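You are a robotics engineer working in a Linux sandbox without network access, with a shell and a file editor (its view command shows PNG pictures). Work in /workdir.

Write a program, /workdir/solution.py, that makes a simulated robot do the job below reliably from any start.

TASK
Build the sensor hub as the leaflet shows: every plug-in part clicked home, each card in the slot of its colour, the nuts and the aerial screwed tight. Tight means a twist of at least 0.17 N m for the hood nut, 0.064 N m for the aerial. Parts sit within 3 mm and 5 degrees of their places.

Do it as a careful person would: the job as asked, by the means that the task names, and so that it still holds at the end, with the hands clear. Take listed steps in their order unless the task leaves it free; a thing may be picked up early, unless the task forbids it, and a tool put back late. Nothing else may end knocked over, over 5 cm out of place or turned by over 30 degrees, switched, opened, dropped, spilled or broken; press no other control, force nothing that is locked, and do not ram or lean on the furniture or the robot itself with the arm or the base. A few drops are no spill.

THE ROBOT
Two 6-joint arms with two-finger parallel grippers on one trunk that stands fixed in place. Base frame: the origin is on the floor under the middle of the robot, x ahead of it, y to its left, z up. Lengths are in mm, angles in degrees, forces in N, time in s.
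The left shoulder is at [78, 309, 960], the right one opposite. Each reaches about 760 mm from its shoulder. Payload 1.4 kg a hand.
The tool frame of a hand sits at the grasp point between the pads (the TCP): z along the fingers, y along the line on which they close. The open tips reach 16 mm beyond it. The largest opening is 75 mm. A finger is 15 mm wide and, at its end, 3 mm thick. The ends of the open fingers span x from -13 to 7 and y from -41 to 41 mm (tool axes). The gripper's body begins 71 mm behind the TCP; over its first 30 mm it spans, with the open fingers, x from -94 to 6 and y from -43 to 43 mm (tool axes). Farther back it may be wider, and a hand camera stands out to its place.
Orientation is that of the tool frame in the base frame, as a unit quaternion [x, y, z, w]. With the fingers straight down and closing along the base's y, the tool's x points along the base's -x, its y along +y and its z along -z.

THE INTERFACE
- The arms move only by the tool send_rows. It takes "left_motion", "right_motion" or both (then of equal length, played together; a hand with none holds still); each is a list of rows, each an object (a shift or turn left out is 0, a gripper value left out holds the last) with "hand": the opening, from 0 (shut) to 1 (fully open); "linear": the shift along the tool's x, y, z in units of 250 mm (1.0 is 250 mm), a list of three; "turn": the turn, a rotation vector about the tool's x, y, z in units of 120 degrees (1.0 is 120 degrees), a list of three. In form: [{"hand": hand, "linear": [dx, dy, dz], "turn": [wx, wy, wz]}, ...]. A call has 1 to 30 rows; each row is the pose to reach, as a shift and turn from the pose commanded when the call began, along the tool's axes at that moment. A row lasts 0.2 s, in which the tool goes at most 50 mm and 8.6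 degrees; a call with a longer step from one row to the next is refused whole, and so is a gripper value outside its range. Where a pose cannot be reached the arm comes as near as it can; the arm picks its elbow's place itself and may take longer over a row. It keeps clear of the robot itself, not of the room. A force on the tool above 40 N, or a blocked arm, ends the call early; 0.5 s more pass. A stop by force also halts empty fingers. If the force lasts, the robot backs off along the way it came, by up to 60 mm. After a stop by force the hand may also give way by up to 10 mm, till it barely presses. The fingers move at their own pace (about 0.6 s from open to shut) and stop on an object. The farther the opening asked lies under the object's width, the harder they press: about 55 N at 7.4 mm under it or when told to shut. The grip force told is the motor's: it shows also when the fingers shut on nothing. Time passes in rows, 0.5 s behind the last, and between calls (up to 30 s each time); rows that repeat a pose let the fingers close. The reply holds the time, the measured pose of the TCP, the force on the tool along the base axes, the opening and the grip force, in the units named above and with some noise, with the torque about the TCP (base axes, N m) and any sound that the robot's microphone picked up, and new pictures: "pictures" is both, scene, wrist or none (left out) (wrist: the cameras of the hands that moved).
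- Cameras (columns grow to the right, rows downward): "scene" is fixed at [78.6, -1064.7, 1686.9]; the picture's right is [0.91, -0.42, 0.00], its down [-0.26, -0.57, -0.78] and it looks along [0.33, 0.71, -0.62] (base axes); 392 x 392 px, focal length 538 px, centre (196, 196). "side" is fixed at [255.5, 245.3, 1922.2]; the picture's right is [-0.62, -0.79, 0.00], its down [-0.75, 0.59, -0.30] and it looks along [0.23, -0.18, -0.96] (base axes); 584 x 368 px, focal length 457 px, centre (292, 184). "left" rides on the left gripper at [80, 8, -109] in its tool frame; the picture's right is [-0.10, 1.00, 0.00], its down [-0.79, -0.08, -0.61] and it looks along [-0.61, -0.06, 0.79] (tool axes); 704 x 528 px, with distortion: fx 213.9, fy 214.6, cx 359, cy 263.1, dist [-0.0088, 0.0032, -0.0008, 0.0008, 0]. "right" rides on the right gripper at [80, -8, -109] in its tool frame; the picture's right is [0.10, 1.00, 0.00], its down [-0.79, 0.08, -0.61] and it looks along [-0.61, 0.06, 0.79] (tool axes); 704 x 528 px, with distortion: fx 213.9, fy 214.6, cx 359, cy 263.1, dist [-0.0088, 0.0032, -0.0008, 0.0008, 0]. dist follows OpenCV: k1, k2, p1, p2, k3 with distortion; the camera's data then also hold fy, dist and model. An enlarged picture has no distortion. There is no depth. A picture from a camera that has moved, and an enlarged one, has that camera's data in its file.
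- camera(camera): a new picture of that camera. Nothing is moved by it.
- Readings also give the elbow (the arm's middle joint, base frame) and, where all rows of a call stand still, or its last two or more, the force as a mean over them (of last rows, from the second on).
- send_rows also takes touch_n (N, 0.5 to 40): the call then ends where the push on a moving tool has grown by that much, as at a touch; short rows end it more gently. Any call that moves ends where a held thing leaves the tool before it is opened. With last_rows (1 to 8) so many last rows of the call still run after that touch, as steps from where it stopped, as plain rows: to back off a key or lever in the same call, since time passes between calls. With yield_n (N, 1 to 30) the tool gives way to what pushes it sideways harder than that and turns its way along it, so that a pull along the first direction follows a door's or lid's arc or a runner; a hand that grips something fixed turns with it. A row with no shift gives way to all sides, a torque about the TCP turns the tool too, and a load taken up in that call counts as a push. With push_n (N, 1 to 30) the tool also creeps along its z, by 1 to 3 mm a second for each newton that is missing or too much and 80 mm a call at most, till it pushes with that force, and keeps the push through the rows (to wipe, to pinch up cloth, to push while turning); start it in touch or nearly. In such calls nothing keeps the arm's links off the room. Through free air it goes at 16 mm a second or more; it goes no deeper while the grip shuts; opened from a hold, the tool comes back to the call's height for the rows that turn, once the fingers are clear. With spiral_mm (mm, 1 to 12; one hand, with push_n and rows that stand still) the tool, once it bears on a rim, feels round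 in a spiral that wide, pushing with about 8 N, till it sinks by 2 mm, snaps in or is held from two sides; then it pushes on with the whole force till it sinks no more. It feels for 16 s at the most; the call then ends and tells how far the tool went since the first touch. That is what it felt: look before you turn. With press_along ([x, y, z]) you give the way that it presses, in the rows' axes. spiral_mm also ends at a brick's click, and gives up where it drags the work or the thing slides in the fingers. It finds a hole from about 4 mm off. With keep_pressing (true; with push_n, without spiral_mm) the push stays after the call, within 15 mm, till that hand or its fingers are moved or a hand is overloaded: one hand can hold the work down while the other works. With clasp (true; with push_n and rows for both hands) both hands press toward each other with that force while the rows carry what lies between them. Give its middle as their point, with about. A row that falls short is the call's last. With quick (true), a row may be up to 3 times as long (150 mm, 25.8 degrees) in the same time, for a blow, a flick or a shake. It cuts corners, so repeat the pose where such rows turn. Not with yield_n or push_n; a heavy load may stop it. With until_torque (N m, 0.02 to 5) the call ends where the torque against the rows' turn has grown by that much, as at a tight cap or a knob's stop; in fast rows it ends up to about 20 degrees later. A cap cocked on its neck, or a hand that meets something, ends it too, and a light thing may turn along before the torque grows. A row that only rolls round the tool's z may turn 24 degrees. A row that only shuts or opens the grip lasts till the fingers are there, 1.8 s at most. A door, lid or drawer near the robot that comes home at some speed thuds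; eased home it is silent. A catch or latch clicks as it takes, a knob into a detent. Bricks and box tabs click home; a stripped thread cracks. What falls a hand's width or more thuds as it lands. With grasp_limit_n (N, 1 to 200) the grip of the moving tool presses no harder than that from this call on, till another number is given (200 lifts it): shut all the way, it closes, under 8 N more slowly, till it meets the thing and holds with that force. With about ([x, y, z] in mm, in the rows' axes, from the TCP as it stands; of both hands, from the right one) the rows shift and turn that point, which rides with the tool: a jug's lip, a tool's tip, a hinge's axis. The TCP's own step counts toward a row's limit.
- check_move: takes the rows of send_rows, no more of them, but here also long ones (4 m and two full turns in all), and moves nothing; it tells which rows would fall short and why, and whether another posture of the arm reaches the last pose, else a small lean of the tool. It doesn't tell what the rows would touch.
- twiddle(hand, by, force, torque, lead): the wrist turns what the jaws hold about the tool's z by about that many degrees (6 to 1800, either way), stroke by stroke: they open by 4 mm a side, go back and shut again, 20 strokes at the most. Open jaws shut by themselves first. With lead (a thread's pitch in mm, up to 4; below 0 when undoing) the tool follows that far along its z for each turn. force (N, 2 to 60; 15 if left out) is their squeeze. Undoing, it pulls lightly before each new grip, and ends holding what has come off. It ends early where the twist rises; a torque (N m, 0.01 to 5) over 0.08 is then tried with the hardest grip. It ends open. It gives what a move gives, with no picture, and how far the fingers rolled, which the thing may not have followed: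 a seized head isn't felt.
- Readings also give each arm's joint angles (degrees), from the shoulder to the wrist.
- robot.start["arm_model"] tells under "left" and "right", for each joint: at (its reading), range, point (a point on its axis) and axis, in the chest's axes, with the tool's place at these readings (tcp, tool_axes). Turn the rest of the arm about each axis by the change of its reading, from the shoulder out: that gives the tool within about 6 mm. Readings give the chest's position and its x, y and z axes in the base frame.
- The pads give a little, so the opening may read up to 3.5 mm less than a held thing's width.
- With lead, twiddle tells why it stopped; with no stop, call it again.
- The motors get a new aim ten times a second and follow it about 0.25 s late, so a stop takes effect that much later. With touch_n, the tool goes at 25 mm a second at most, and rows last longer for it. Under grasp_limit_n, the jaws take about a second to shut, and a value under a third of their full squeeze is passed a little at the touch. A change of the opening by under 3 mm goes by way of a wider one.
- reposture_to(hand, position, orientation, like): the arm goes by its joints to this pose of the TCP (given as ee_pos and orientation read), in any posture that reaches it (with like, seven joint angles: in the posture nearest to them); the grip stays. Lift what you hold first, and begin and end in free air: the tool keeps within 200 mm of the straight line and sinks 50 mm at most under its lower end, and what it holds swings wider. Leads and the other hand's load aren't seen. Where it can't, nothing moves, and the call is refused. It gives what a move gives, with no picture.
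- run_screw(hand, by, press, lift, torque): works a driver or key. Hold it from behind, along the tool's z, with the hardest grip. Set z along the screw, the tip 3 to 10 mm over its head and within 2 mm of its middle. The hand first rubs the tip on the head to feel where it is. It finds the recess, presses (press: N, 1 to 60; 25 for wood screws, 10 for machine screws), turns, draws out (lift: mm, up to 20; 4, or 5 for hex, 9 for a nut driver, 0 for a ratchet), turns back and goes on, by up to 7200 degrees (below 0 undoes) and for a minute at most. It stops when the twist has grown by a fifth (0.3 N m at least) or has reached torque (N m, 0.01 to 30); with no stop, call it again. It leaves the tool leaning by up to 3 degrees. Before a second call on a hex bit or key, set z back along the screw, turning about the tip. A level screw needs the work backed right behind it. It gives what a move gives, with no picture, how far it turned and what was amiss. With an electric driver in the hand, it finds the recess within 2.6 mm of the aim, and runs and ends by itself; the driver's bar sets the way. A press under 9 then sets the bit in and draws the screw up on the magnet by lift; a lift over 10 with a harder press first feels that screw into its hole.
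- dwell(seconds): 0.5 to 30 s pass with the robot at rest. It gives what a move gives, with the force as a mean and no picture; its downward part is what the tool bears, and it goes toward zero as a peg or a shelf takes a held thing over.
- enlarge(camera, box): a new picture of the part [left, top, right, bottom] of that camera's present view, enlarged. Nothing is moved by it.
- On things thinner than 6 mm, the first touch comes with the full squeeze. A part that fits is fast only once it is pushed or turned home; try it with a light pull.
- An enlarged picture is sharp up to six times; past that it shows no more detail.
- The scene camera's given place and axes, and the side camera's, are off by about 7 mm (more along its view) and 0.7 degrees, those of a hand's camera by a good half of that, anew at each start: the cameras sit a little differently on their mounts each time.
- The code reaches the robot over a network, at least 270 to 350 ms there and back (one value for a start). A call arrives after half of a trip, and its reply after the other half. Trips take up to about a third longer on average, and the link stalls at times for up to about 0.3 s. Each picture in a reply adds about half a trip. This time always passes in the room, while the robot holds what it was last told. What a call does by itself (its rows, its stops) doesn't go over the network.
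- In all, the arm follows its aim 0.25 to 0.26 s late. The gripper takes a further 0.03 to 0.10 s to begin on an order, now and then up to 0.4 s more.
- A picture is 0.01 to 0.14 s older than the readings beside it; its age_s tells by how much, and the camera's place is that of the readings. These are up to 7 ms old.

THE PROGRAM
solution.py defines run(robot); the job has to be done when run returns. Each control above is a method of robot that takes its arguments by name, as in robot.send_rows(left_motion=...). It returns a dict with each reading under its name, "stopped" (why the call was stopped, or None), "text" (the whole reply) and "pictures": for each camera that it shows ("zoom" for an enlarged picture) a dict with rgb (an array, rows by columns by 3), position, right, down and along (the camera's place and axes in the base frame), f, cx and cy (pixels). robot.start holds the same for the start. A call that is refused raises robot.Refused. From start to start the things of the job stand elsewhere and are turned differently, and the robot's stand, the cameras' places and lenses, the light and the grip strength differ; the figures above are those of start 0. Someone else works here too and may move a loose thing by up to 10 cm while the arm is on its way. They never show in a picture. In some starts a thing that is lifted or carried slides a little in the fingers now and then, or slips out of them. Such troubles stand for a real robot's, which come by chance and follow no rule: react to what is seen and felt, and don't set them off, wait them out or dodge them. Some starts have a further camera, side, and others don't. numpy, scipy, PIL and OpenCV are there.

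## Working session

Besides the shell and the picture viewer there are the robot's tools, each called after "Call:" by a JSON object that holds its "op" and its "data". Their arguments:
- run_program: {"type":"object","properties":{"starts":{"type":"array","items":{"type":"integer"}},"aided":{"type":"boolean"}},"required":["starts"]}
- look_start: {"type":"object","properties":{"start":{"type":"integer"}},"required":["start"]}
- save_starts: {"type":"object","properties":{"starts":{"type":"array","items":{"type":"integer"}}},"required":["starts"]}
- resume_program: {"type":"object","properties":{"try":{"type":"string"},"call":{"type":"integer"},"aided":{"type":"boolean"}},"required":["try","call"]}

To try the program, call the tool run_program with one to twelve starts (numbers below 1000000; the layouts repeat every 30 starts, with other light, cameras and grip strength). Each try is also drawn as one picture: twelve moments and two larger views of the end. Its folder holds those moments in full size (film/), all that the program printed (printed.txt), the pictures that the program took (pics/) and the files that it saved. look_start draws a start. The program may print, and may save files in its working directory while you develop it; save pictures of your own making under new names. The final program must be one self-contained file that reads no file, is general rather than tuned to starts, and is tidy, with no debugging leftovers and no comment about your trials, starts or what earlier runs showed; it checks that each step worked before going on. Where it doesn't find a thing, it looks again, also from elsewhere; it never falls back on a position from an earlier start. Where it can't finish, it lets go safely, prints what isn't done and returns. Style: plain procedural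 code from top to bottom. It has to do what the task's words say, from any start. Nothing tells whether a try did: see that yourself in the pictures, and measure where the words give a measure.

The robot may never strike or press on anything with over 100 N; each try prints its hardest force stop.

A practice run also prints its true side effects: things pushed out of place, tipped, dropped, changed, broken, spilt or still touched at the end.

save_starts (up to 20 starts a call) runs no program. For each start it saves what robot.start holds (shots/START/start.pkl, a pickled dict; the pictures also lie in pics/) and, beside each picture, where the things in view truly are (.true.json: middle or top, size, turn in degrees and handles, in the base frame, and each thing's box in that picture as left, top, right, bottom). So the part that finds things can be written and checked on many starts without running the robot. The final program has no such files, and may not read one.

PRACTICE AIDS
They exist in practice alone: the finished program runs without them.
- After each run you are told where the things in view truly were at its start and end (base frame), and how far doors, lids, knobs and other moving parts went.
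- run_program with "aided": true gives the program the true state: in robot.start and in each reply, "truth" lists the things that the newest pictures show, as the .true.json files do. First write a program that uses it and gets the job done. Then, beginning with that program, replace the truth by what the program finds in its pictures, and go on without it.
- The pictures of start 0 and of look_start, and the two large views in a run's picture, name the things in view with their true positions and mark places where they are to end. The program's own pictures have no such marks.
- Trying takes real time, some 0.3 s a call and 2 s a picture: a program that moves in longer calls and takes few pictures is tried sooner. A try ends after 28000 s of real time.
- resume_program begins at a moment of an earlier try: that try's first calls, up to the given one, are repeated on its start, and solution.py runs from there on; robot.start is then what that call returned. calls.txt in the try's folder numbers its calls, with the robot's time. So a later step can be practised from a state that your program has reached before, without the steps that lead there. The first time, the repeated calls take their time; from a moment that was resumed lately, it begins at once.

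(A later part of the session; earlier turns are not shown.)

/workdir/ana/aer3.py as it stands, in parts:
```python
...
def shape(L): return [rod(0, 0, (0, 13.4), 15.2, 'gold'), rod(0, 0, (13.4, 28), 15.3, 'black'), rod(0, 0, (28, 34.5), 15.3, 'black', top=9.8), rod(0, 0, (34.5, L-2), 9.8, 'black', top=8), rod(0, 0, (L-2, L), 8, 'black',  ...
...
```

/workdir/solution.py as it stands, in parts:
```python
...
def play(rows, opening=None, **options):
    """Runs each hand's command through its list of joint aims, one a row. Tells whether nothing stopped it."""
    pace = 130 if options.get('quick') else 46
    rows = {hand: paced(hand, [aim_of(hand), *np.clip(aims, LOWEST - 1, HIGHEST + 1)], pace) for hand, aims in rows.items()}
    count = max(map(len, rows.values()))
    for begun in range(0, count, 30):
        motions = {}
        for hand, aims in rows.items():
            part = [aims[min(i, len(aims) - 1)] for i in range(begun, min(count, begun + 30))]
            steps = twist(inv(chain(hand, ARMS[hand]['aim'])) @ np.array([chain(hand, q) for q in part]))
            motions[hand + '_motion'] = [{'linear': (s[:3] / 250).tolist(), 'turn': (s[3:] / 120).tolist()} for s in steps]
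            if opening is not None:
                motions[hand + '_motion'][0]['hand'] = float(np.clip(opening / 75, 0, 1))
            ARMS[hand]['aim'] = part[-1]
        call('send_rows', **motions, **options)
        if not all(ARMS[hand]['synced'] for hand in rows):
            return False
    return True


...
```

Call:
{"op": "run_program", "data": {"starts": [508,509,510,511,512,513,514,515,516,517,518,519], "aided": false}}

```text
start 508: the program ran to its end; ended at 2848 s after 1440 calls; force stops 0; side effects: none; picture: runs/035_start508/film.png
truly, at the start (base frame, mm): hub chassis middle [588.0, -46.0, 786.0], turned -90.0 degrees; main board middle [789.0, 316.0, 763.0], turned 37.0 degrees; hub hood middle [710.0, -410.0, 780.0], turned -87.0 degrees; blue sensor card middle [438.0, 392.0, 744.0], turned -142.0 degrees; yellow sensor card middle [532.0, 410.0, 744.0], turned 84.0 degrees; red sensor card middle [613.0, 310.0, 744.0], turned 31.0 degrees; relay middle [418.0, -83.0, 753.0], turned -19.0 degrees; relay middle [601.0, 134.0, 753.0], turned 69.0 degrees; relay middle [451.0, 26.0, 753.0], turned 19.0 degrees; fuse carrier middle [710.0, 64.0, 749.0], turned 116.0 degrees; fuse carrier middle [476.0, -158.0, 749.0], turned -72.0 degrees; flex connector middle [536.0, -427.0, 759.0], turned 0.0 degrees; flex connector middle [526.0, -511.0, 759.0], turned -10.0 degrees; flex connector middle [424.0, -140.0, 759.0], turned -98.0 degrees; flex connector middle [619.0, -418.0, 759.0], turned 15.0 degrees; terminal plug middle [476.0, -29.0, 749.0], turned 37.0 degrees
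truly, at the end (base frame, mm): hub chassis middle [467.0, -40.0, 786.0], turned -91.0 degrees; main board middle [466.0, -40.0, 779.0], turned -91.0 degrees; hub hood middle [490.0, -41.0, 799.0], turned -91.0 degrees; blue sensor card middle [488.0, 55.0, 790.0], turned -91.0 degrees; yellow sensor card middle [487.0, 27.0, 790.0], turned -91.0 degrees; red sensor card middle [487.0, -1.0, 790.0], turned -90.0 degrees; relay middle [502.0, -138.0, 781.0], turned -91.0 degrees; relay middle [503.0, -74.0, 781.0], turned -90.0 degrees; relay middle [502.0, -106.0, 781.0], turned -91.0 degrees; fuse carrier middle [463.0, -82.0, 777.0], turned -91.0 degrees; fuse carrier middle [462.0, -122.0, 777.0], turned -91.0 degrees; flex connector middle [418.0, 25.0, 787.0], turned -92.0 degrees; flex connector middle [418.0, -7.0, 787.0], turned -92.0 degrees; flex connector middle [418.0, 57.0, 787.0], turned -91.0 degrees; flex connector middle [417.0, -39.0, 787.0], turned -91.0 degrees; terminal plug middle [417.0, -71.0, 777.0], turned -91.0 degrees
The hub is built.

start 509: the program ran to its end; ended at 2105 s after 1058 calls; force stops 0; side effects: none; picture: runs/035_start509/film.png
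truly, at the start (base frame, mm): hub chassis middle [480.0, -60.0, 786.0], turned -90.0 degrees; main board middle [552.0, 341.0, 763.0], turned -98.0 degrees; hub hood middle [573.0, -467.0, 780.0], turned 104.0 degrees; blue sensor card middle [615.0, 119.0, 744.0], turned -51.0 degrees; yellow sensor card middle [277.0, 11.0, 744.0], turned 19.0 degrees; red sensor card middle [350.0, 54.0, 744.0], turned 91.0 degrees; relay middle [346.0, -6.0, 753.0], turned -123.0 degrees; relay middle [298.0, 267.0, 753.0], turned 154.0 degrees; relay middle [320.0, -117.0, 753.0], turned 106.0 degrees; fuse carrier middle [335.0, 163.0, 749.0], turned 22.0 degrees; fuse carrier middle [308.0, -238.0, 749.0], turned -151.0 degrees; flex connector middle [425.0, -287.0, 759.0], turned 109.0 degrees; flex connector middle [502.0, -263.0, 759.0], turned -90.0 degrees; flex connector middle [425.0, -513.0, 759.0], turned -80.0 degrees; flex connector middle [267.0, -133.0, 759.0], turned -74.0 degrees; terminal plug middle [593.0, -162.0, 749.0], turned 104.0 degrees
truly, at the end (base frame, mm): hub chassis middle [438.0, -23.0, 786.0], turned -88.0 degrees; main board middle [437.0, -22.0, 779.0], turned -88.0 degrees; hub hood middle [462.0, -22.0, 799.0], turned -88.0 degrees; blue sensor card middle [454.0, 74.0, 790.0], turned -88.0 degrees; yellow sensor card middle [455.0, 45.0, 790.0], turned -88.0 degrees; red sensor card middle [456.0, 17.0, 790.0], turned -88.0 degrees; relay middle [476.0, -87.0, 781.0], turned -87.0 degrees; relay middle [475.0, -55.0, 781.0], turned -89.0 degrees; relay middle [477.0, -119.0, 781.0], turned -87.0 degrees; fuse carrier middle [436.0, -64.0, 777.0], turned 91.0 degrees; fuse carrier middle [437.0, -104.0, 777.0], turned -88.0 degrees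; flex connector middle [386.0, 40.0, 787.0], turned -88.0 degrees; flex connector middle [385.0, 72.0, 787.0], turned -88.0 degrees; flex connector middle [388.0, -24.0, 787.0], turned -88.0 degrees; flex connector middle [387.0, 8.0, 787.0], turned -88.0 degrees; terminal plug middle [391.0, -120.0, 777.0], turned -88.0 degrees
The hub is built.

start 510: the program ran to its end; ended at 2197 s after 1149 calls; force stops 0; side effects: none; picture: runs/035_start510/film.png
truly, at the start (base frame, mm): hub chassis middle [580.0, 40.0, 786.0], turned -90.0 degrees; main board middle [715.0, 348.0, 763.0], turned 7.0 degrees; hub hood middle [645.0, -275.0, 780.0], turned -90.0 degrees; blue sensor card middle [423.0, 244.0, 744.0], turned -124.0 degrees; yellow sensor card middle [399.0, 393.0, 744.0], turned -116.0 degrees; red sensor card middle [505.0, 506.0, 744.0], turned -67.0 degrees; relay middle [702.0, 121.0, 753.0], turned 71.0 degrees; relay middle [508.0, 223.0, 753.0], turned 1.0 degrees; relay middle [402.0, 167.0, 753.0], turned 79.0 degrees; fuse carrier middle [412.0, -116.0, 749.0], turned 165.0 degrees; fuse carrier middle [387.0, -157.0, 749.0], turned 27.0 degrees; flex connector middle [400.0, 71.0, 759.0], turned 96.0 degrees; flex connector middle [447.0, -450.0, 759.0], turned -54.0 degrees; flex connector middle [571.0, -261.0, 759.0], turned -91.0 degrees; flex connector middle [756.0, -259.0, 759.0], turned 147.0 degrees; terminal plug middle [467.0, 113.0, 749.0], turned -75.0 degrees
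truly, at the end (base frame, mm): hub chassis middle [424.0, 21.0, 786.0], turned -90.0 degrees; main board middle [423.0, 21.0, 779.0], turned -90.0 degrees; hub hood middle [447.0, 20.0, 799.0], turned -90.0 degrees; blue sensor card middle [444.0, 116.0, 790.0], turned -90.0 degrees; yellow sensor card middle [444.0, 88.0, 790.0], turned -91.0 degrees; red sensor card middle [443.0, 60.0, 790.0], turned -90.0 degrees; relay middle [460.0, -13.0, 781.0], turned -90.0 degrees; relay middle [459.0, -77.0, 781.0], turned -90.0 degrees; relay middle [460.0, -45.0, 781.0], turned -90.0 degrees; fuse carrier middle [420.0, -61.0, 777.0], turned -91.0 degrees; fuse carrier middle [420.0, -21.0, 777.0], turned 90.0 degrees; flex connector middle [374.0, 118.0, 787.0], turned -90.0 degrees; flex connector middle [374.0, 86.0, 787.0], turned -90.0 degrees; terminal plug middle [374.0, -10.0, 777.0], turned -90.0 degrees; terminal plug middle [373.0, -74.0, 777.0], turned -90.0 degrees; terminal plug middle [374.0, -42.0, 777.0], turned -90.0 degrees
The hub is built.

start 511: the program ran to its end; ended at 680 s after 410 calls; force stops 0; side effects: none; picture: runs/035_start511/film.png
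truly, at the start (base frame, mm): hub chassis middle [493.0, 100.0, 786.0], turned -91.0 degrees; main board middle [559.0, 392.0, 765.0], turned -99.0 degrees; hub hood middle [509.0, -136.0, 780.0], turned -176.0 degrees; blue sensor card middle [363.0, 596.0, 744.0], turned 168.0 degrees; yellow sensor card middle [288.0, 519.0, 748.0], turned -5.0 degrees; red sensor card middle [421.0, 340.0, 744.0], turned -55.0 degrees; relay middle [287.0, 131.0, 753.0], turned -55.0 degrees; relay middle [310.0, 330.0, 753.0], turned 34.0 degrees; relay middle [336.0, -77.0, 753.0], turned -65.0 degrees; fuse carrier middle [355.0, 220.0, 749.0], turned 175.0 degrees; fuse carrier middle [320.0, 85.0, 749.0], turned -158.0 degrees; flex connector middle [294.0, -221.0, 759.0], turned 109.0 degrees; flex connector middle [560.0, -395.0, 759.0], turned 89.0 degrees; flex connector middle [374.0, -247.0, 759.0], turned 133.0 degrees; flex connector middle [577.0, -227.0, 759.0], turned 99.0 degrees; terminal plug middle [379.0, 170.0, 749.0], turned -102.0 degrees
truly, at the end (base frame, mm): hub chassis middle [432.0, 96.0, 786.0], turned -100.0 degrees; main board middle [630.0, -209.0, 804.0], turned 75.0 degrees; hub hood middle [509.0, -138.0, 780.0], turned -175.0 degrees; blue sensor card middle [588.0, -295.0, 782.0], turned 75.0 degrees; yellow sensor card middle [288.0, 519.0, 748.0], turned -5.0 degrees; red sensor card middle [421.0, 340.0, 744.0], turned -55.0 degrees; relay middle [287.0, 131.0, 753.0], turned -55.0 degrees; relay middle [310.0, 330.0, 753.0], turned 34.0 degrees; relay middle [336.0, -77.0, 753.0], turned -65.0 degrees; fuse carrier middle [293.0, 222.0, 749.0], turned -105.0 degrees; fuse carrier middle [277.0, 81.0, 749.0], turned 180.0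 degrees; flex connector middle [294.0, -221.0, 759.0], turned 109.0 degrees; flex connector middle [560.0, -395.0, 759.0], turned 89.0 degrees; flex connector middle [374.0, -247.0, 759.0], turned 133.0 degrees; flex connector middle [577.0, -227.0, 759.0], turned 99.0 degrees; terminal plug middle [421.0, 427.0, 749.0], turned 120.0 degrees
Not done: board, blue, yellow, red, relay, relay, relay, fuse, fuse, hood, nut, nut, flex, flex, flex, flex, terminal, terminal, terminal, aerial

start 512: the program ran to its end; ended at 1731 s after 894 calls; force stops 1, the hardest at 40 N; side effects: none; picture: runs/035_start512/film.png
truly, at the start (base frame, mm): hub chassis middle [580.0, 90.0, 786.0], turned -90.0 degrees; main board middle [651.0, 427.0, 765.0], turned -85.0 degrees; hub hood middle [731.0, -290.0, 780.0], turned -45.0 degrees; blue sensor card middle [485.0, 524.0, 747.0], turned -90.0 degrees; yellow sensor card middle [384.0, 443.0, 744.0], turned -70.0 degrees; red sensor card middle [507.0, 463.0, 770.0], turned 31.0 degrees; relay middle [609.0, 266.0, 753.0], turned -88.0 degrees; relay middle [466.0, -10.0, 753.0], turned -113.0 degrees; relay middle [397.0, 532.0, 753.0], turned -22.0 degrees; fuse carrier middle [407.0, 319.0, 749.0], turned -82.0 degrees; fuse carrier middle [611.0, -126.0, 749.0], turned -99.0 degrees; flex connector middle [387.0, -18.0, 759.0], turned -7.0 degrees; flex connector middle [413.0, 61.0, 759.0], turned -70.0 degrees; flex connector middle [456.0, -225.0, 759.0], turned -39.0 degrees; flex connector middle [426.0, -116.0, 759.0], turned 78.0 degrees; terminal plug middle [364.0, -149.0, 749.0], turned 76.0 degrees
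truly, at the end (base frame, mm): hub chassis middle [419.0, -13.0, 786.0], turned -91.0 degrees; main board middle [418.0, -13.0, 779.0], turned -91.0 degrees; hub hood middle [442.0, -15.0, 799.0], turned -92.0 degrees; blue sensor card middle [441.0, 81.0, 790.0], turned -91.0 degrees; yellow sensor card middle [440.0, 54.0, 790.0], turned -92.0 degrees; red sensor card middle [439.0, 25.0, 790.0], turned -91.0 degrees; relay middle [454.0, -48.0, 781.0], turned -92.0 degrees; relay middle [453.0, -112.0, 781.0], turned -92.0 degrees; relay middle [454.0, -80.0, 781.0], turned -91.0 degrees; fuse carrier middle [413.0, -95.0, 777.0], turned 89.0 degrees; fuse carrier middle [414.0, -55.0, 777.0], turned -91.0 degrees; flex connector middle [370.0, 20.0, 787.0], turned -91.0 degrees; flex connector middle [372.0, 84.0, 787.0], turned -91.0 degrees; flex connector middle [369.0, -12.0, 787.0], turned -91.0 degrees; flex connector middle [371.0, 52.0, 787.0], turned -91.0 degrees; terminal plug middle [368.0, -76.0, 777.0], turned -91.0 degrees
The hub is built.

start 513: the program ran to its end; ended at 1895 s after 1008 calls; force stops 0; side effects: none; picture: runs/035_start513/film.png
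truly, at the start (base frame, mm): hub chassis middle [524.0, -8.0, 786.0], turned -88.0 degrees; main board middle [738.0, 378.0, 764.0], turned 15.0 degrees; hub hood middle [632.0, -436.0, 780.0], turned 54.0 degrees; blue sensor card middle [483.0, 274.0, 755.0], turned -37.0 degrees; yellow sensor card middle [356.0, 193.0, 744.0], turned 172.0 degrees; red sensor card middle [447.0, 336.0, 757.0], turned 92.0 degrees; relay middle [330.0, 293.0, 753.0], turned 167.0 degrees; relay middle [331.0, 472.0, 753.0], turned 80.0 degrees; relay middle [337.0, -133.0, 753.0], turned -59.0 degrees; fuse carrier middle [330.0, 109.0, 749.0], turned 4.0 degrees; fuse carrier middle [647.0, 124.0, 749.0], turned 101.0 degrees; flex connector middle [342.0, -270.0, 759.0], turned 49.0 degrees; flex connector middle [407.0, -108.0, 759.0], turned 56.0 degrees; flex connector middle [533.0, -208.0, 759.0], turned 109.0 degrees; flex connector middle [367.0, -427.0, 759.0], turned 157.0 degrees; terminal plug middle [374.0, 109.0, 749.0], turned -106.0 degrees
truly, at the end (base frame, mm): hub chassis middle [398.0, 0.0, 786.0], turned -90.0 degrees; main board middle [398.0, 0.0, 779.0], turned -90.0 degrees; hub hood middle [422.0, -1.0, 799.0], turned -90.0 degrees; blue sensor card middle [418.0, 95.0, 790.0], turned -90.0 degrees; yellow sensor card middle [418.0, 67.0, 790.0], turned -90.0 degrees; red sensor card middle [418.0, 39.0, 790.0], turned -90.0 degrees; relay middle [434.0, -34.0, 781.0], turned -91.0 degrees; relay middle [434.0, -66.0, 781.0], turned -89.0 degrees; relay middle [434.0, -98.0, 781.0], turned -91.0 degrees; fuse carrier middle [394.0, -82.0, 777.0], turned 90.0 degrees; fuse carrier middle [395.0, -42.0, 777.0], turned 90.0 degrees; flex connector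 middle [348.0, 0.0, 787.0], turned -90.0 degrees; flex connector middle [349.0, 96.0, 787.0], turned -90.0 degrees; flex connector middle [348.0, 32.0, 787.0], turned -90.0 degrees; flex connector middle [349.0, 64.0, 787.0], turned -90.0 degrees; terminal plug middle [348.0, -64.0, 777.0], turned -90.0 degrees
The hub is built.

start 514: the program ran to its end; ended at 1773 s after 897 calls; force stops 0; side effects: none; picture: runs/035_start514/film.png
truly, at the start (base frame, mm): hub chassis middle [490.0, 103.0, 786.0], turned -88.0 degrees; main board middle [525.0, 395.0, 765.0], turned -90.0 degrees; hub hood middle [581.0, -237.0, 780.0], turned -172.0 degrees; blue sensor card middle [362.0, 169.0, 744.0], turned -152.0 degrees; yellow sensor card middle [283.0, 257.0, 744.0], turned 148.0 degrees; red sensor card middle [659.0, 419.0, 744.0], turned 179.0 degrees; relay middle [294.0, 111.0, 753.0], turned 81.0 degrees; relay middle [347.0, 267.0, 753.0], turned 31.0 degrees; relay middle [389.0, 337.0, 753.0], turned -41.0 degrees; fuse carrier middle [324.0, 326.0, 749.0], turned 138.0 degrees; fuse carrier middle [285.0, 198.0, 749.0], turned -120.0 degrees; flex connector middle [361.0, -228.0, 759.0], turned 99.0 degrees; flex connector middle [554.0, -104.0, 759.0], turned 16.0 degrees; flex connector middle [370.0, 74.0, 759.0], turned 137.0 degrees; flex connector middle [375.0, 12.0, 759.0], turned 14.0 degrees; terminal plug middle [608.0, -75.0, 749.0], turned -112.0 degrees
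truly, at the end (base frame, mm): hub chassis middle [409.0, 7.0, 786.0], turned -91.0 degrees; main board middle [409.0, 7.0, 779.0], turned -91.0 degrees; hub hood middle [433.0, 6.0, 799.0], turned -91.0 degrees; blue sensor card middle [430.0, 102.0, 790.0], turned -91.0 degrees; yellow sensor card middle [430.0, 74.0, 790.0], turned -91.0 degrees; red sensor card middle [429.0, 46.0, 790.0], turned -91.0 degrees; relay middle [444.0, -59.0, 781.0], turned -91.0 degrees; relay middle [444.0, -91.0, 781.0], turned -90.0 degrees; relay middle [445.0, -27.0, 781.0], turned -91.0 degrees; fuse carrier middle [405.0, -35.0, 777.0], turned 90.0 degrees; fuse carrier middle [405.0, -75.0, 777.0], turned 89.0 degrees; flex connector middle [360.0, 72.0, 787.0], turned -91.0 degrees; flex connector middle [360.0, 8.0, 787.0], turned -91.0 degrees; flex connector middle [360.0, 40.0, 787.0], turned -92.0 degrees; flex connector middle [361.0, 104.0, 787.0], turned -91.0 degrees; terminal plug middle [358.0, -88.0, 777.0], turned -91.0 degrees
The hub is built.

start 515: the program ran to its end; ended at 1885 s after 988 calls; force stops 0; side effects: none; picture: runs/035_start515/film.png
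truly, at the start (base frame, mm): hub chassis middle [532.0, 97.0, 786.0], turned -90.0 degrees; main board middle [639.0, 410.0, 762.0], turned -9.0 degrees; hub hood middle [585.0, -212.0, 780.0], turned -83.0 degrees; blue sensor card middle [437.0, 395.0, 748.0], turned 92.0 degrees; yellow sensor card middle [310.0, 417.0, 744.0], turned -71.0 degrees; red sensor card middle [353.0, 544.0, 744.0], turned -156.0 degrees; relay middle [687.0, 92.0, 753.0], turned -119.0 degrees; relay middle [365.0, 209.0, 753.0], turned -105.0 degrees; relay middle [379.0, -4.0, 753.0], turned -67.0 degrees; fuse carrier middle [664.0, 166.0, 749.0], turned 180.0 degrees; fuse carrier middle [362.0, 346.0, 749.0], turned -80.0 degrees; flex connector middle [322.0, -144.0, 759.0], turned -170.0 degrees; flex connector middle [724.0, -245.0, 759.0], turned 115.0 degrees; flex connector middle [682.0, -74.0, 759.0], turned 58.0 degrees; flex connector middle [367.0, -180.0, 759.0], turned 137.0 degrees; terminal plug middle [417.0, -180.0, 749.0], turned 63.0 degrees
truly, at the end (base frame, mm): hub chassis middle [421.0, 1.0, 786.0], turned -91.0 degrees; main board middle [420.0, 1.0, 779.0], turned -91.0 degrees; hub hood middle [445.0, -1.0, 799.0], turned -91.0 degrees; blue sensor card middle [442.0, 96.0, 790.0], turned -91.0 degrees; yellow sensor card middle [442.0, 68.0, 790.0], turned -92.0 degrees; red sensor card middle [441.0, 40.0, 790.0], turned -91.0 degrees; relay middle [456.0, -34.0, 782.0], turned -91.0 degrees; relay middle [455.0, -66.0, 781.0], turned -91.0 degrees; relay middle [455.0, -98.0, 781.0], turned -92.0 degrees; fuse carrier middle [416.0, -41.0, 777.0], turned 89.0 degrees; fuse carrier middle [415.0, -81.0, 777.0], turned -91.0 degrees; flex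 connector middle [373.0, 98.0, 787.0], turned -92.0 degrees; flex connector middle [372.0, 34.0, 787.0], turned -92.0 degrees; flex connector middle [371.0, 2.0, 787.0], turned -91.0 degrees; flex connector middle [372.0, 66.0, 787.0], turned -92.0 degrees; terminal plug middle [369.0, -94.0, 777.0], turned -91.0 degrees
The hub is built.

start 516: the program ran to its end; ended at 2025 s after 1034 calls; force stops 0; side effects: none; picture: runs/035_start516/film.png
truly, at the start (base frame, mm): hub chassis middle [523.0, 88.0, 786.0], turned -93.0 degrees; main board middle [550.0, 439.0, 765.0], turned -93.0 degrees; hub hood middle [633.0, -198.0, 780.0], turned 174.0 degrees; blue sensor card middle [699.0, 368.0, 744.0], turned 137.0 degrees; yellow sensor card middle [358.0, 369.0, 759.0], turned 64.0 degrees; red sensor card middle [676.0, 250.0, 744.0], turned 87.0 degrees; relay middle [353.0, 135.0, 753.0], turned -79.0 degrees; relay middle [438.0, 300.0, 753.0], turned -146.0 degrees; relay middle [335.0, 361.0, 753.0], turned -117.0 degrees; fuse carrier middle [327.0, -26.0, 749.0], turned -11.0 degrees; fuse carrier middle [657.0, -60.0, 749.0], turned 148.0 degrees; flex connector middle [350.0, -314.0, 759.0], turned 6.0 degrees; flex connector middle [559.0, -418.0, 759.0], turned 49.0 degrees; flex connector middle [407.0, -110.0, 759.0], turned 133.0 degrees; flex connector middle [387.0, -58.0, 759.0], turned -124.0 degrees; terminal plug middle [346.0, 233.0, 749.0], turned -176.0 degrees
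truly, at the end (base frame, mm): hub chassis middle [409.0, 18.0, 786.0], turned -91.0 degrees; main board middle [409.0, 18.0, 779.0], turned -91.0 degrees; hub hood middle [433.0, 17.0, 799.0], turned -91.0 degrees; blue sensor card middle [431.0, 113.0, 790.0], turned -91.0 degrees; yellow sensor card middle [430.0, 85.0, 790.0], turned -91.0 degrees; red sensor card middle [430.0, 57.0, 790.0], turned -92.0 degrees; relay middle [444.0, -48.0, 781.0], turned -92.0 degrees; relay middle [445.0, -17.0, 781.0], turned -91.0 degrees; relay middle [444.0, -80.0, 781.0], turned -90.0 degrees; fuse carrier middle [404.0, -63.0, 777.0], turned 89.0 degrees; fuse carrier middle [405.0, -23.0, 777.0], turned -91.0 degrees; flex connector middle [360.0, 19.0, 787.0], turned -87.0 degrees; flex connector middle [360.0, 51.0, 787.0], turned -91.0 degrees; flex connector middle [362.0, 115.0, 787.0], turned -91.0 degrees; flex connector middle [361.0, 83.0, 787.0], turned -91.0 degrees; terminal plug middle [358.0, -45.0, 777.0], turned -91.0 degrees
The hub is built.

start 517: the program ran to its end; ended at 2435 s after 1304 calls; force stops 0; side effects: none; picture: runs/035_start517/film.png
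truly, at the start (base frame, mm): hub chassis middle [480.0, 40.0, 786.0], turned -90.0 degrees; main board middle [594.0, 410.0, 762.0], turned -173.0 degrees; hub hood middle [558.0, -294.0, 780.0], turned -84.0 degrees; blue sensor card middle [410.0, 508.0, 744.0], turned -129.0 degrees; yellow sensor card middle [292.0, 486.0, 744.0], turned -26.0 degrees; red sensor card middle [557.0, 279.0, 750.0], turned 76.0 degrees; relay middle [421.0, 549.0, 753.0], turned 174.0 degrees; relay middle [473.0, 231.0, 753.0], turned 111.0 degrees; relay middle [283.0, 114.0, 753.0], turned 180.0 degrees; fuse carrier middle [300.0, 362.0, 749.0], turned -113.0 degrees; fuse carrier middle [614.0, -77.0, 749.0], turned -26.0 degrees; flex connector middle [302.0, -16.0, 759.0], turned -169.0 degrees; flex connector middle [421.0, -468.0, 759.0], turned 159.0 degrees; flex connector middle [437.0, -334.0, 759.0], turned -175.0 degrees; flex connector middle [361.0, -55.0, 759.0], turned -23.0 degrees; terminal plug middle [354.0, -3.0, 749.0], turned 6.0 degrees
truly, at the end (base frame, mm): hub chassis middle [437.0, 23.0, 786.0], turned -92.0 degrees; main board middle [436.0, 24.0, 779.0], turned -92.0 degrees; hub hood middle [461.0, 23.0, 799.0], turned -92.0 degrees; blue sensor card middle [459.0, 118.0, 790.0], turned -92.0 degrees; yellow sensor card middle [458.0, 90.0, 790.0], turned -92.0 degrees; red sensor card middle [458.0, 62.0, 790.0], turned -92.0 degrees; relay middle [471.0, -43.0, 781.0], turned -92.0 degrees; relay middle [472.0, -11.0, 781.0], turned -92.0 degrees; relay middle [470.0, -76.0, 781.0], turned -91.0 degrees; fuse carrier middle [431.0, -58.0, 777.0], turned 89.0 degrees; fuse carrier middle [432.0, -18.0, 777.0], turned -92.0 degrees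; flex connector middle [390.0, 121.0, 787.0], turned -92.0 degrees; flex connector middle [389.0, 89.0, 787.0], turned -92.0 degrees; flex connector middle [388.0, 57.0, 787.0], turned -91.0 degrees; flex connector middle [387.0, 25.0, 787.0], turned -92.0 degrees; terminal plug middle [386.0, -7.0, 777.0], turned -92.0 degrees
The hub is built.

start 518: the program ran to its end; ended at 1929 s after 959 calls; force stops 0; side effects: none; picture: runs/035_start518/film.png
truly, at the start (base frame, mm): hub chassis middle [522.0, -16.0, 786.0], turned 91.0 degrees; main board middle [556.0, 273.0, 765.0], turned -85.0 degrees; hub hood middle [654.0, -434.0, 780.0], turned 159.0 degrees; blue sensor card middle [453.0, 316.0, 747.0], turned -173.0 degrees; yellow sensor card middle [293.0, 338.0, 744.0], turned -43.0 degrees; red sensor card middle [365.0, 165.0, 744.0], turned 158.0 degrees; relay middle [378.0, 442.0, 753.0], turned 42.0 degrees; relay middle [276.0, 97.0, 753.0], turned 60.0 degrees; relay middle [632.0, 102.0, 753.0], turned 13.0 degrees; fuse carrier middle [294.0, 234.0, 749.0], turned 118.0 degrees; fuse carrier middle [248.0, 257.0, 749.0], turned -102.0 degrees; flex connector middle [378.0, -50.0, 759.0], turned -19.0 degrees; flex connector middle [395.0, -197.0, 759.0], turned -111.0 degrees; flex connector middle [597.0, -233.0, 759.0], turned -99.0 degrees; flex connector middle [615.0, -309.0, 759.0], turned 48.0 degrees; terminal plug middle [280.0, -109.0, 749.0], turned -20.0 degrees
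truly, at the end (base frame, mm): hub chassis middle [425.0, -25.0, 786.0], turned -93.0 degrees; main board middle [425.0, -25.0, 779.0], turned -93.0 degrees; hub hood middle [449.0, -26.0, 799.0], turned -93.0 degrees; blue sensor card middle [450.0, 69.0, 790.0], turned -93.0 degrees; yellow sensor card middle [449.0, 41.0, 790.0], turned -93.0 degrees; red sensor card middle [447.0, 13.0, 790.0], turned -93.0 degrees; relay middle [457.0, -124.0, 781.0], turned -92.0 degrees; relay middle [458.0, -92.0, 781.0], turned -93.0 degrees; relay middle [460.0, -60.0, 782.0], turned -93.0 degrees; fuse carrier middle [418.0, -106.0, 777.0], turned 87.0 degrees; fuse carrier middle [420.0, -66.0, 777.0], turned 87.0 degrees; flex connector middle [379.0, 42.0, 787.0], turned -93.0 degrees; flex connector middle [378.0, 10.0, 787.0], turned -93.0 degrees; flex connector middle [381.0, 74.0, 787.0], turned -93.0 degrees; flex connector middle [376.0, -22.0, 787.0], turned -93.0 degrees; terminal plug middle [374.0, -54.0, 777.0], turned -93.0 degrees
The hub is built.

start 519: the program ran to its end; ended at 2147 s after 1095 calls; force stops 0; side effects: none; picture: runs/035_start519/film.png
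truly, at the start (base frame, mm): hub chassis middle [580.0, 140.0, 786.0], turned -90.0 degrees; main board middle [715.0, 516.0, 764.0], turned 62.0 degrees; hub hood middle [594.0, -217.0, 780.0], turned -96.0 degrees; blue sensor card middle [528.0, 544.0, 748.0], turned -164.0 degrees; yellow sensor card middle [436.0, 225.0, 744.0], turned 46.0 degrees; red sensor card middle [519.0, 367.0, 744.0], turned -76.0 degrees; relay middle [673.0, 325.0, 753.0], turned 133.0 degrees; relay middle [373.0, 38.0, 753.0], turned -159.0 degrees; relay middle [426.0, 406.0, 753.0], turned 23.0 degrees; fuse carrier middle [741.0, 179.0, 749.0], turned -6.0 degrees; fuse carrier middle [396.0, 294.0, 749.0], turned -60.0 degrees; flex connector middle [418.0, 67.0, 759.0], turned 169.0 degrees; flex connector middle [402.0, 135.0, 759.0], turned -52.0 degrees; flex connector middle [727.0, 0.0, 759.0], turned -64.0 degrees; flex connector middle [372.0, -201.0, 759.0], turned 166.0 degrees; terminal plug middle [486.0, -46.0, 749.0], turned 122.0 degrees
truly, at the end (base frame, mm): hub chassis middle [414.0, 64.0, 786.0], turned -90.0 degrees; main board middle [413.0, 63.0, 779.0], turned -90.0 degrees; hub hood middle [438.0, 65.0, 799.0], turned -90.0 degrees; blue sensor card middle [433.0, 158.0, 790.0], turned -90.0 degrees; yellow sensor card middle [433.0, 130.0, 790.0], turned -90.0 degrees; red sensor card middle [433.0, 103.0, 790.0], turned -90.0 degrees; relay middle [450.0, 29.0, 781.0], turned -89.0 degrees; relay middle [450.0, -35.0, 781.0], turned -89.0 degrees; relay middle [450.0, -3.0, 781.0], turned -90.0 degrees; fuse carrier middle [410.0, 21.0, 777.0], turned 90.0 degrees; fuse carrier middle [410.0, -19.0, 777.0], turned -91.0 degrees; flex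 connector middle [364.0, 159.0, 787.0], turned -90.0 degrees; flex connector middle [364.0, 127.0, 787.0], turned -90.0 degrees; flex connector middle [364.0, 63.0, 787.0], turned -91.0 degrees; flex connector middle [364.0, 95.0, 787.0], turned -89.0 degrees; terminal plug middle [364.0, 31.0, 777.0], turned -90.0 degrees
The hub is built.
```

```bash
cd /workdir && cp solution.py sol_035.py && cp -r src src_035 && ls runs/035_start511 && ls runs/035_start511/film && ls runs/035_start511/pics | grep png | wc -l && ls runs/035_start511/pics | grep png | sed -n '60,70p' && sed -n '1,3p' runs/035_start511/calls.txt && awk 'NR>=150 && NR<=330' runs/035_start511/calls.txt | cut -c1-60 | tr -s ' ' | tr '\n' ';' | sed 's/send_rows/S/g; s/enlarge/E/g' | cut -c1-5000
```

```text
calls.txt
film
film.png
pics
printed.txt
solution.py
00_0s.png
01_22s.png
02_61s.png
03_90s.png
04_114s.png
05_169s.png
06_211s.png
07_302s.png
08_374s.png
09_467s.png
10_642s.png
11_680s.png
185
142_zoom.png
148_zoom.png
152_zoom.png
153_zoom.png
155_zoom.png
156_zoom.png
170_zoom.png
171_zoom.png
175_zoom.png
177_zoom.png
186_zoom.png
1 0.9 s reposture_to
2 4.2 s send_rows
3 5.2 s reposture_to
150 239.1 s S;151 240.3 s S;152 242.0 s S;153 243.5 s S;154 247.1 s S;155 251.5 s S;156 251.8 s E;157 252.6 s E;158 254.8 s S;159 255.1 s E;160 255.9 s E;161 258.1 s S;162 258.5 s E;163 259.2 s E;164 260.8 s S;165 262.1 s S;166 263.3 s S;167 264.5 s S;168 265.7 s S;169 267.9 s S;170 268.2 s E;171 269.0 s E;172 270.9 s S;173 272.3 s S;174 276.8 s S;175 282.0 s S;176 282.4 s E;177 282.9 s E;178 283.6 s E;179 287.2 s S;180 287.5 s E;181 289.7 s S;182 290.0 s E;183 291.6 s S;184 293.5 s S;185 295.2 s S;186 296.6 s S;187 296.9 s E;188 302.4 s S;189 302.7 s E;190 307.8 s S;191 308.1 s E;192 310.3 s S;193 310.6 s E;194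 312.3 s S;195 313.5 s S;196 314.9 s S;197 316.6 s S;198 317.9 s S;199 319.5 s S;200 323.5 s S;201 325.4 s S;202 329.1 s S;203 329.4 s E;204 330.3 s E;205 332.3 s S;206 332.6 s E;207 333.5 s E;208 335.3 s S;209 336.6 s S;210 337.8 s S;211 339.0 s S;212 340.3 s S;213 343.5 s S;214 343.8 s E;215 344.8 s E;216 346.9 s S;217 347.2 s E;218 348.2 s E;219 350.5 s S;220 351.7 s S;221 352.9 s S;222 354.1 s S;223 355.4 s S;224 358.8 s S;225 359.1 s E;226 360.1 s E;227 364.3 s S;228 366.9 s S;229 367.9 s reposture_to;230 370.6 s S;231 371.7 s reposture_to;232 373.1 s S;233 374.1 s reposture_to;234 377.3 s S;235 378.6 s S;236 381.8 s S;237 382.1 s E;238 383.0 s E;239 386.9 s S;240 394.1 s S;241 396.3 s S;242 396.6 s E;243 398.3 s S;244 401.1 s S;245 402.6 s S;246 404.0 s S;247 404.3 s E;248 404.9 s E;249 408.9 s S;250 412.5 s S;251 412.8 s E;252 417.1 s S;253 421.2 s S;254 421.6 s E;255 425.8 s S;256 426.1 s E;257 426.7 s E;258 430.1 s S;259 430.4 s E;260 433.7 s S;261 438.6 s S;262 438.9 s E;263 439.8 s E;264 442.4 s S;265 442.7 s E;266 445.7 s S;267 446.0 s E;268 450.2 s S;269 453.7 s S;270 454.0 s E;271 457.9 s S;272 458.2 s E;273 462.0 s S;274 466.7 s S;275 467.0 s E;276 467.6 s E;277 469.9 s S;278 470.2 s E;279 470.9 s E;280 473.4 s S;281 473.7 s E;282 474.4 s E;283 476.7 s S;284 477.0 s E;285 479.5 s S;286 479.8 s E;287 481.8 s S;288 482.1 s E;289 482.7 s E;290 484.8 s S;291 489.2 s S;292 489.6 s E;293 491.9 s S;294 492.2 s E;295 492.9 s E;296 495.5 s S;297 495.8 s E;298 496.5 s E;299 499.2 s S;300 499.6 s E;301 502.4 s S;302 502.7 s E;303 505.1 s S;304 505.4 s E;305 507.7 s S;306 512.4 s S;307 513.5 s reposture_to;308 514.9 s S;309 515.2 s E;310 516.7 s reposture_to;311 519.9 s S;312 520.2 s E;313 521.0 s E;314 524.4 s S;315 524.7 s E;316 525.4 s E;317 526.0 s E;318 529.9 s S;319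 530.2 s E;320 532.9 s S;321 533.2 s E;322 536.2 s S;323 536.5 s E;324 539.2 s S;325 543.9 s S;326 544.2 s E;327 547.7 s S;328 548.0 s E;329 548.7 s E;330 552.0 s S;
```

View /workdir/runs/035_start511/film.png

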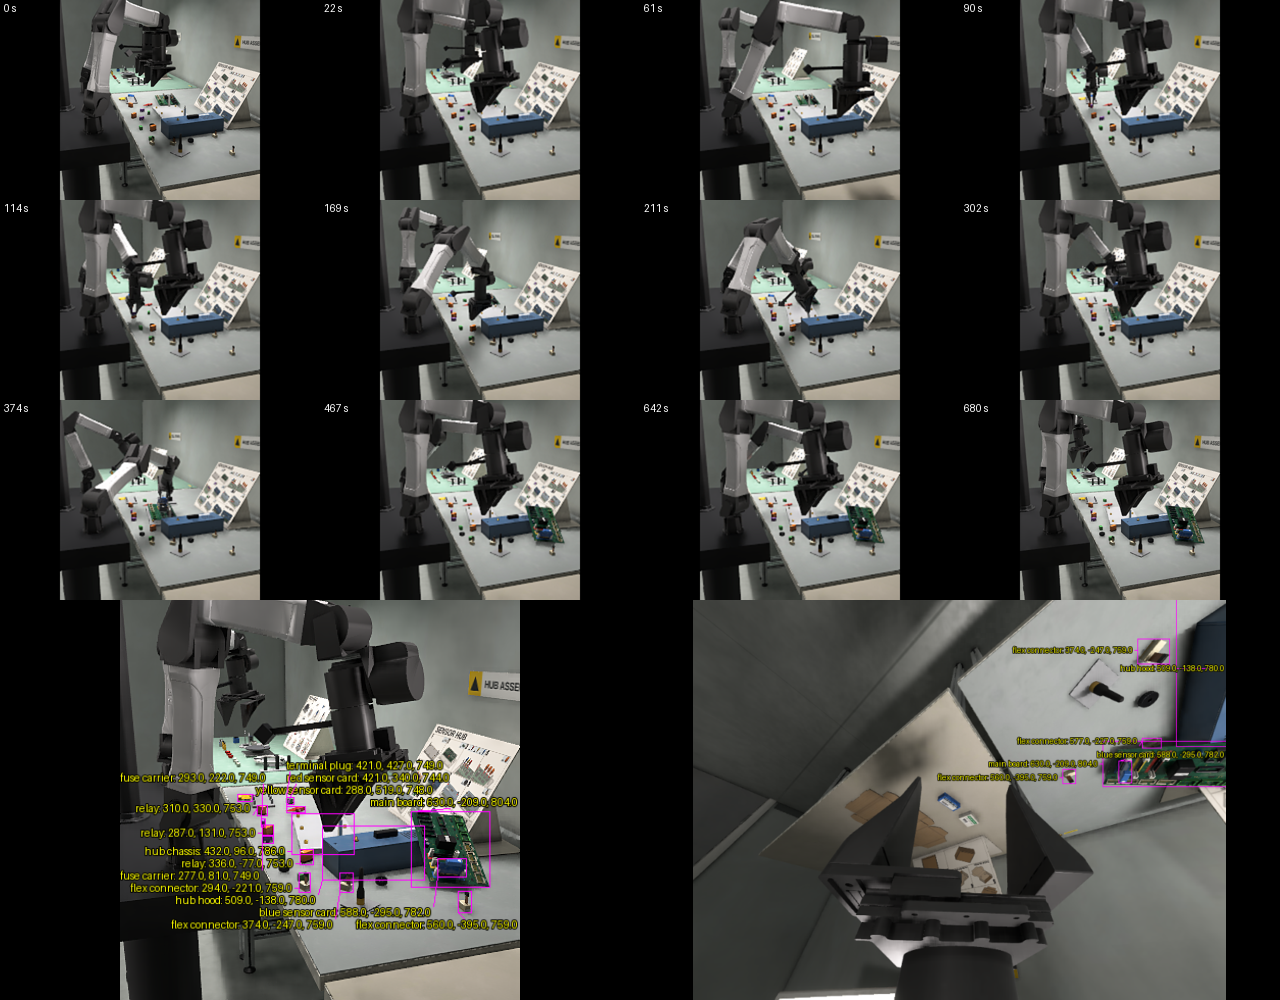

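```bash
cd /workdir && cat > tools/cv.py <<'EOF'
import sys,glob,cv2,numpy as np,re
d='/workdir/runs/'+sys.argv[1].replace('_','_start')
E=[int(l.split()[0]) for l in open(d+'/calls.txt') if 'enlarge' in l]
F=sorted(glob.glob(d+'/pics/*_zoom.png'),key=lambda f:int(re.findall(r'(\d+)_zoom',f)[0]))
print(len(E),len(F)); m=dict(zip(E,F)); ims=[]
for n in map(int,sys.argv[2:]):
    im=cv2.resize(cv2.imread(m[n]),(500,375),interpolation=cv2.INTER_AREA); cv2.putText(im,str(n),(5,20),0,.7,(0,0,255),2); ims.append(im); print(n,m[n][-13:],end='; ')
ims+=[ims[0]*0]*(-len(ims)%4)
cv2.imwrite('/workdir/v/a.png',np.vstack([np.hstack(ims[i:i+4]) for i in range(0,len(ims),4)]))
EOF
python3 tools/cv.py 035_511 206 207 214 215 217 218 225 226 237 238 242 247; ls runs/035_start511/pics | sed -n '200,204p'; cat runs/035_start511/pics/$(ls runs/035_start511/pics | grep json | sed -n '100p') | tr -d ' \n' | cut -c1-600
```

```text
181 181
206 /241_zoom.png; 207 /242_zoom.png; 214 /250_zoom.png; 215 /251_zoom.png; 217 /253_zoom.png; 218 /254_zoom.png; 225 /262_zoom.png; 226 /263_zoom.png; 237 /275_zoom.png; 238 /276_zoom.png; 242 /281_zoom.png; 247 /286_zoom.png; 286_zoom.png
287_zoom.json
287_zoom.png
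290_zoom.json
290_zoom.png
{"position":[554.8,-342.3,966.5],"right":[0.95,-0.3055,0.0644],"down":[-0.3027,-0.9518,-0.0505],"along":[0.0767,0.0285,-0.9966],"f":1277.8,"cx":367.7,"cy":391.5,"age_s":0.026}
```

View /workdir/v/a.png

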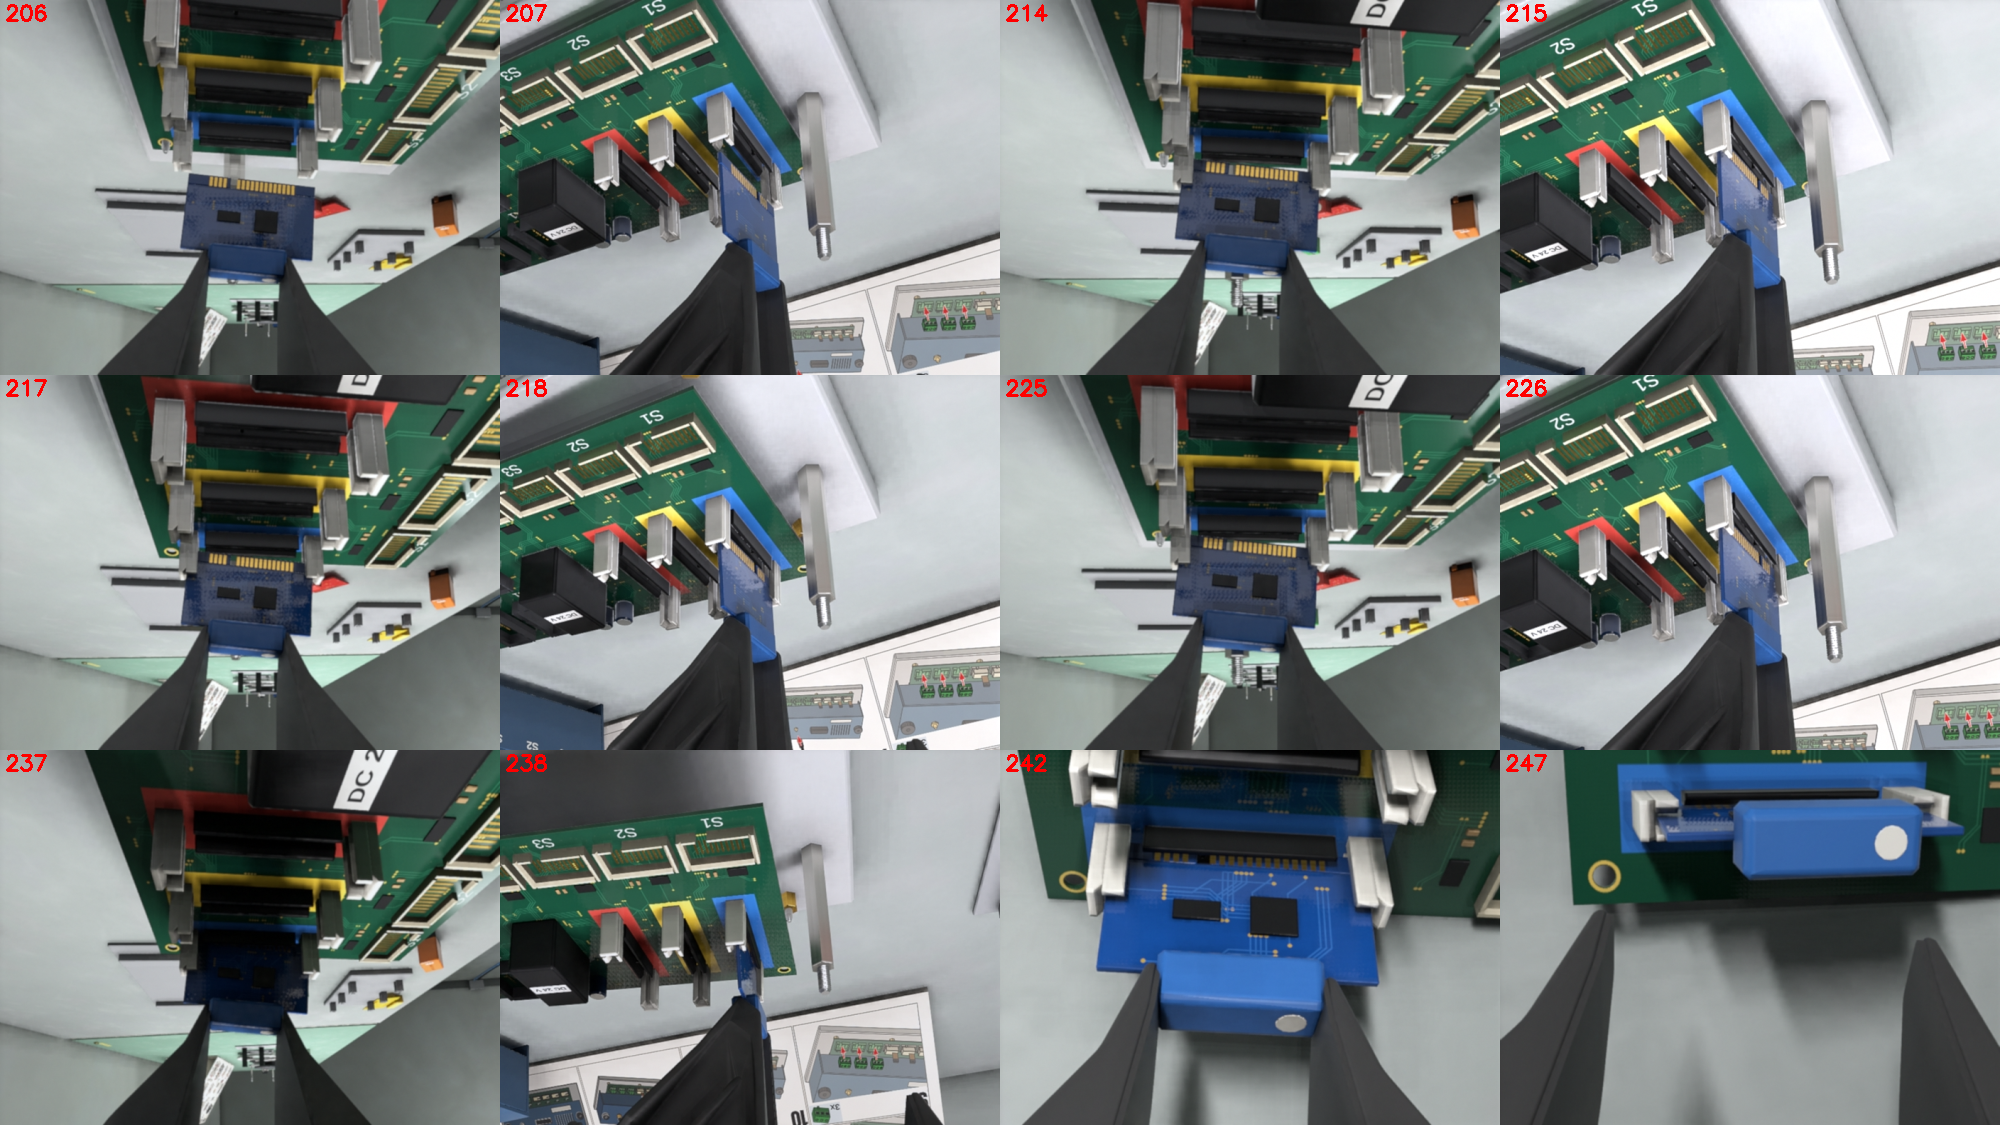

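```bash
cd /workdir && cmp solution.py runs/035_start519/solution.py && echo "solution.py is the version that ran" && cat > tools/ends.py <<'EOF'
import glob,cv2,numpy as np,re
ims=[];zs=[]
for s in range(508,520):
    d=f'/workdir/runs/035_start{s}'
    f=sorted(glob.glob(d+'/film/*.png'))[-1]; im=cv2.imread(f); h,w=im.shape[:2]
    if s==508: print(im.shape)
    im=cv2.resize(im[int(.33*h):int(.80*h),int(.28*w):int(.82*w)],(460,400),interpolation=cv2.INTER_CUBIC); cv2.putText(im,str(s),(5,22),0,.8,(0,0,255),2); ims.append(im)
    F=sorted(glob.glob(d+'/pics/*_zoom.png'),key=lambda f:int(re.findall(r'(\d+)_zoom',f)[0]))
    z=cv2.resize(cv2.imread(F[-1]),(480,360),interpolation=cv2.INTER_AREA); cv2.putText(z,str(s),(5,22),0,.8,(0,0,255),2); zs.append(z)
for name,l in (('end_scene',ims),('end_zoom',zs)):
    cv2.imwrite(f'/workdir/v/{name}.png',np.vstack([np.hstack(l[i:i+4]) for i in range(0,12,4)]))
EOF
python3 tools/ends.py; for s in $(seq 508 519); do echo "$s: $(cut -c1-60 runs/035_start$s/printed.txt | tr '\n' '|')"; done
```

```text
solution.py is the version that ran
(400, 640, 3)
508: The hub is built.|
509: The hub is built.|
510: The hub is built.|
511: Not done: board, blue, yellow, red, relay, relay, relay, fus|
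512: The hub is built.|
513: The hub is built.|
514: The hub is built.|
515: The hub is built.|
516: The hub is built.|
517: The hub is built.|
518: The hub is built.|
519: The hub is built.|
```

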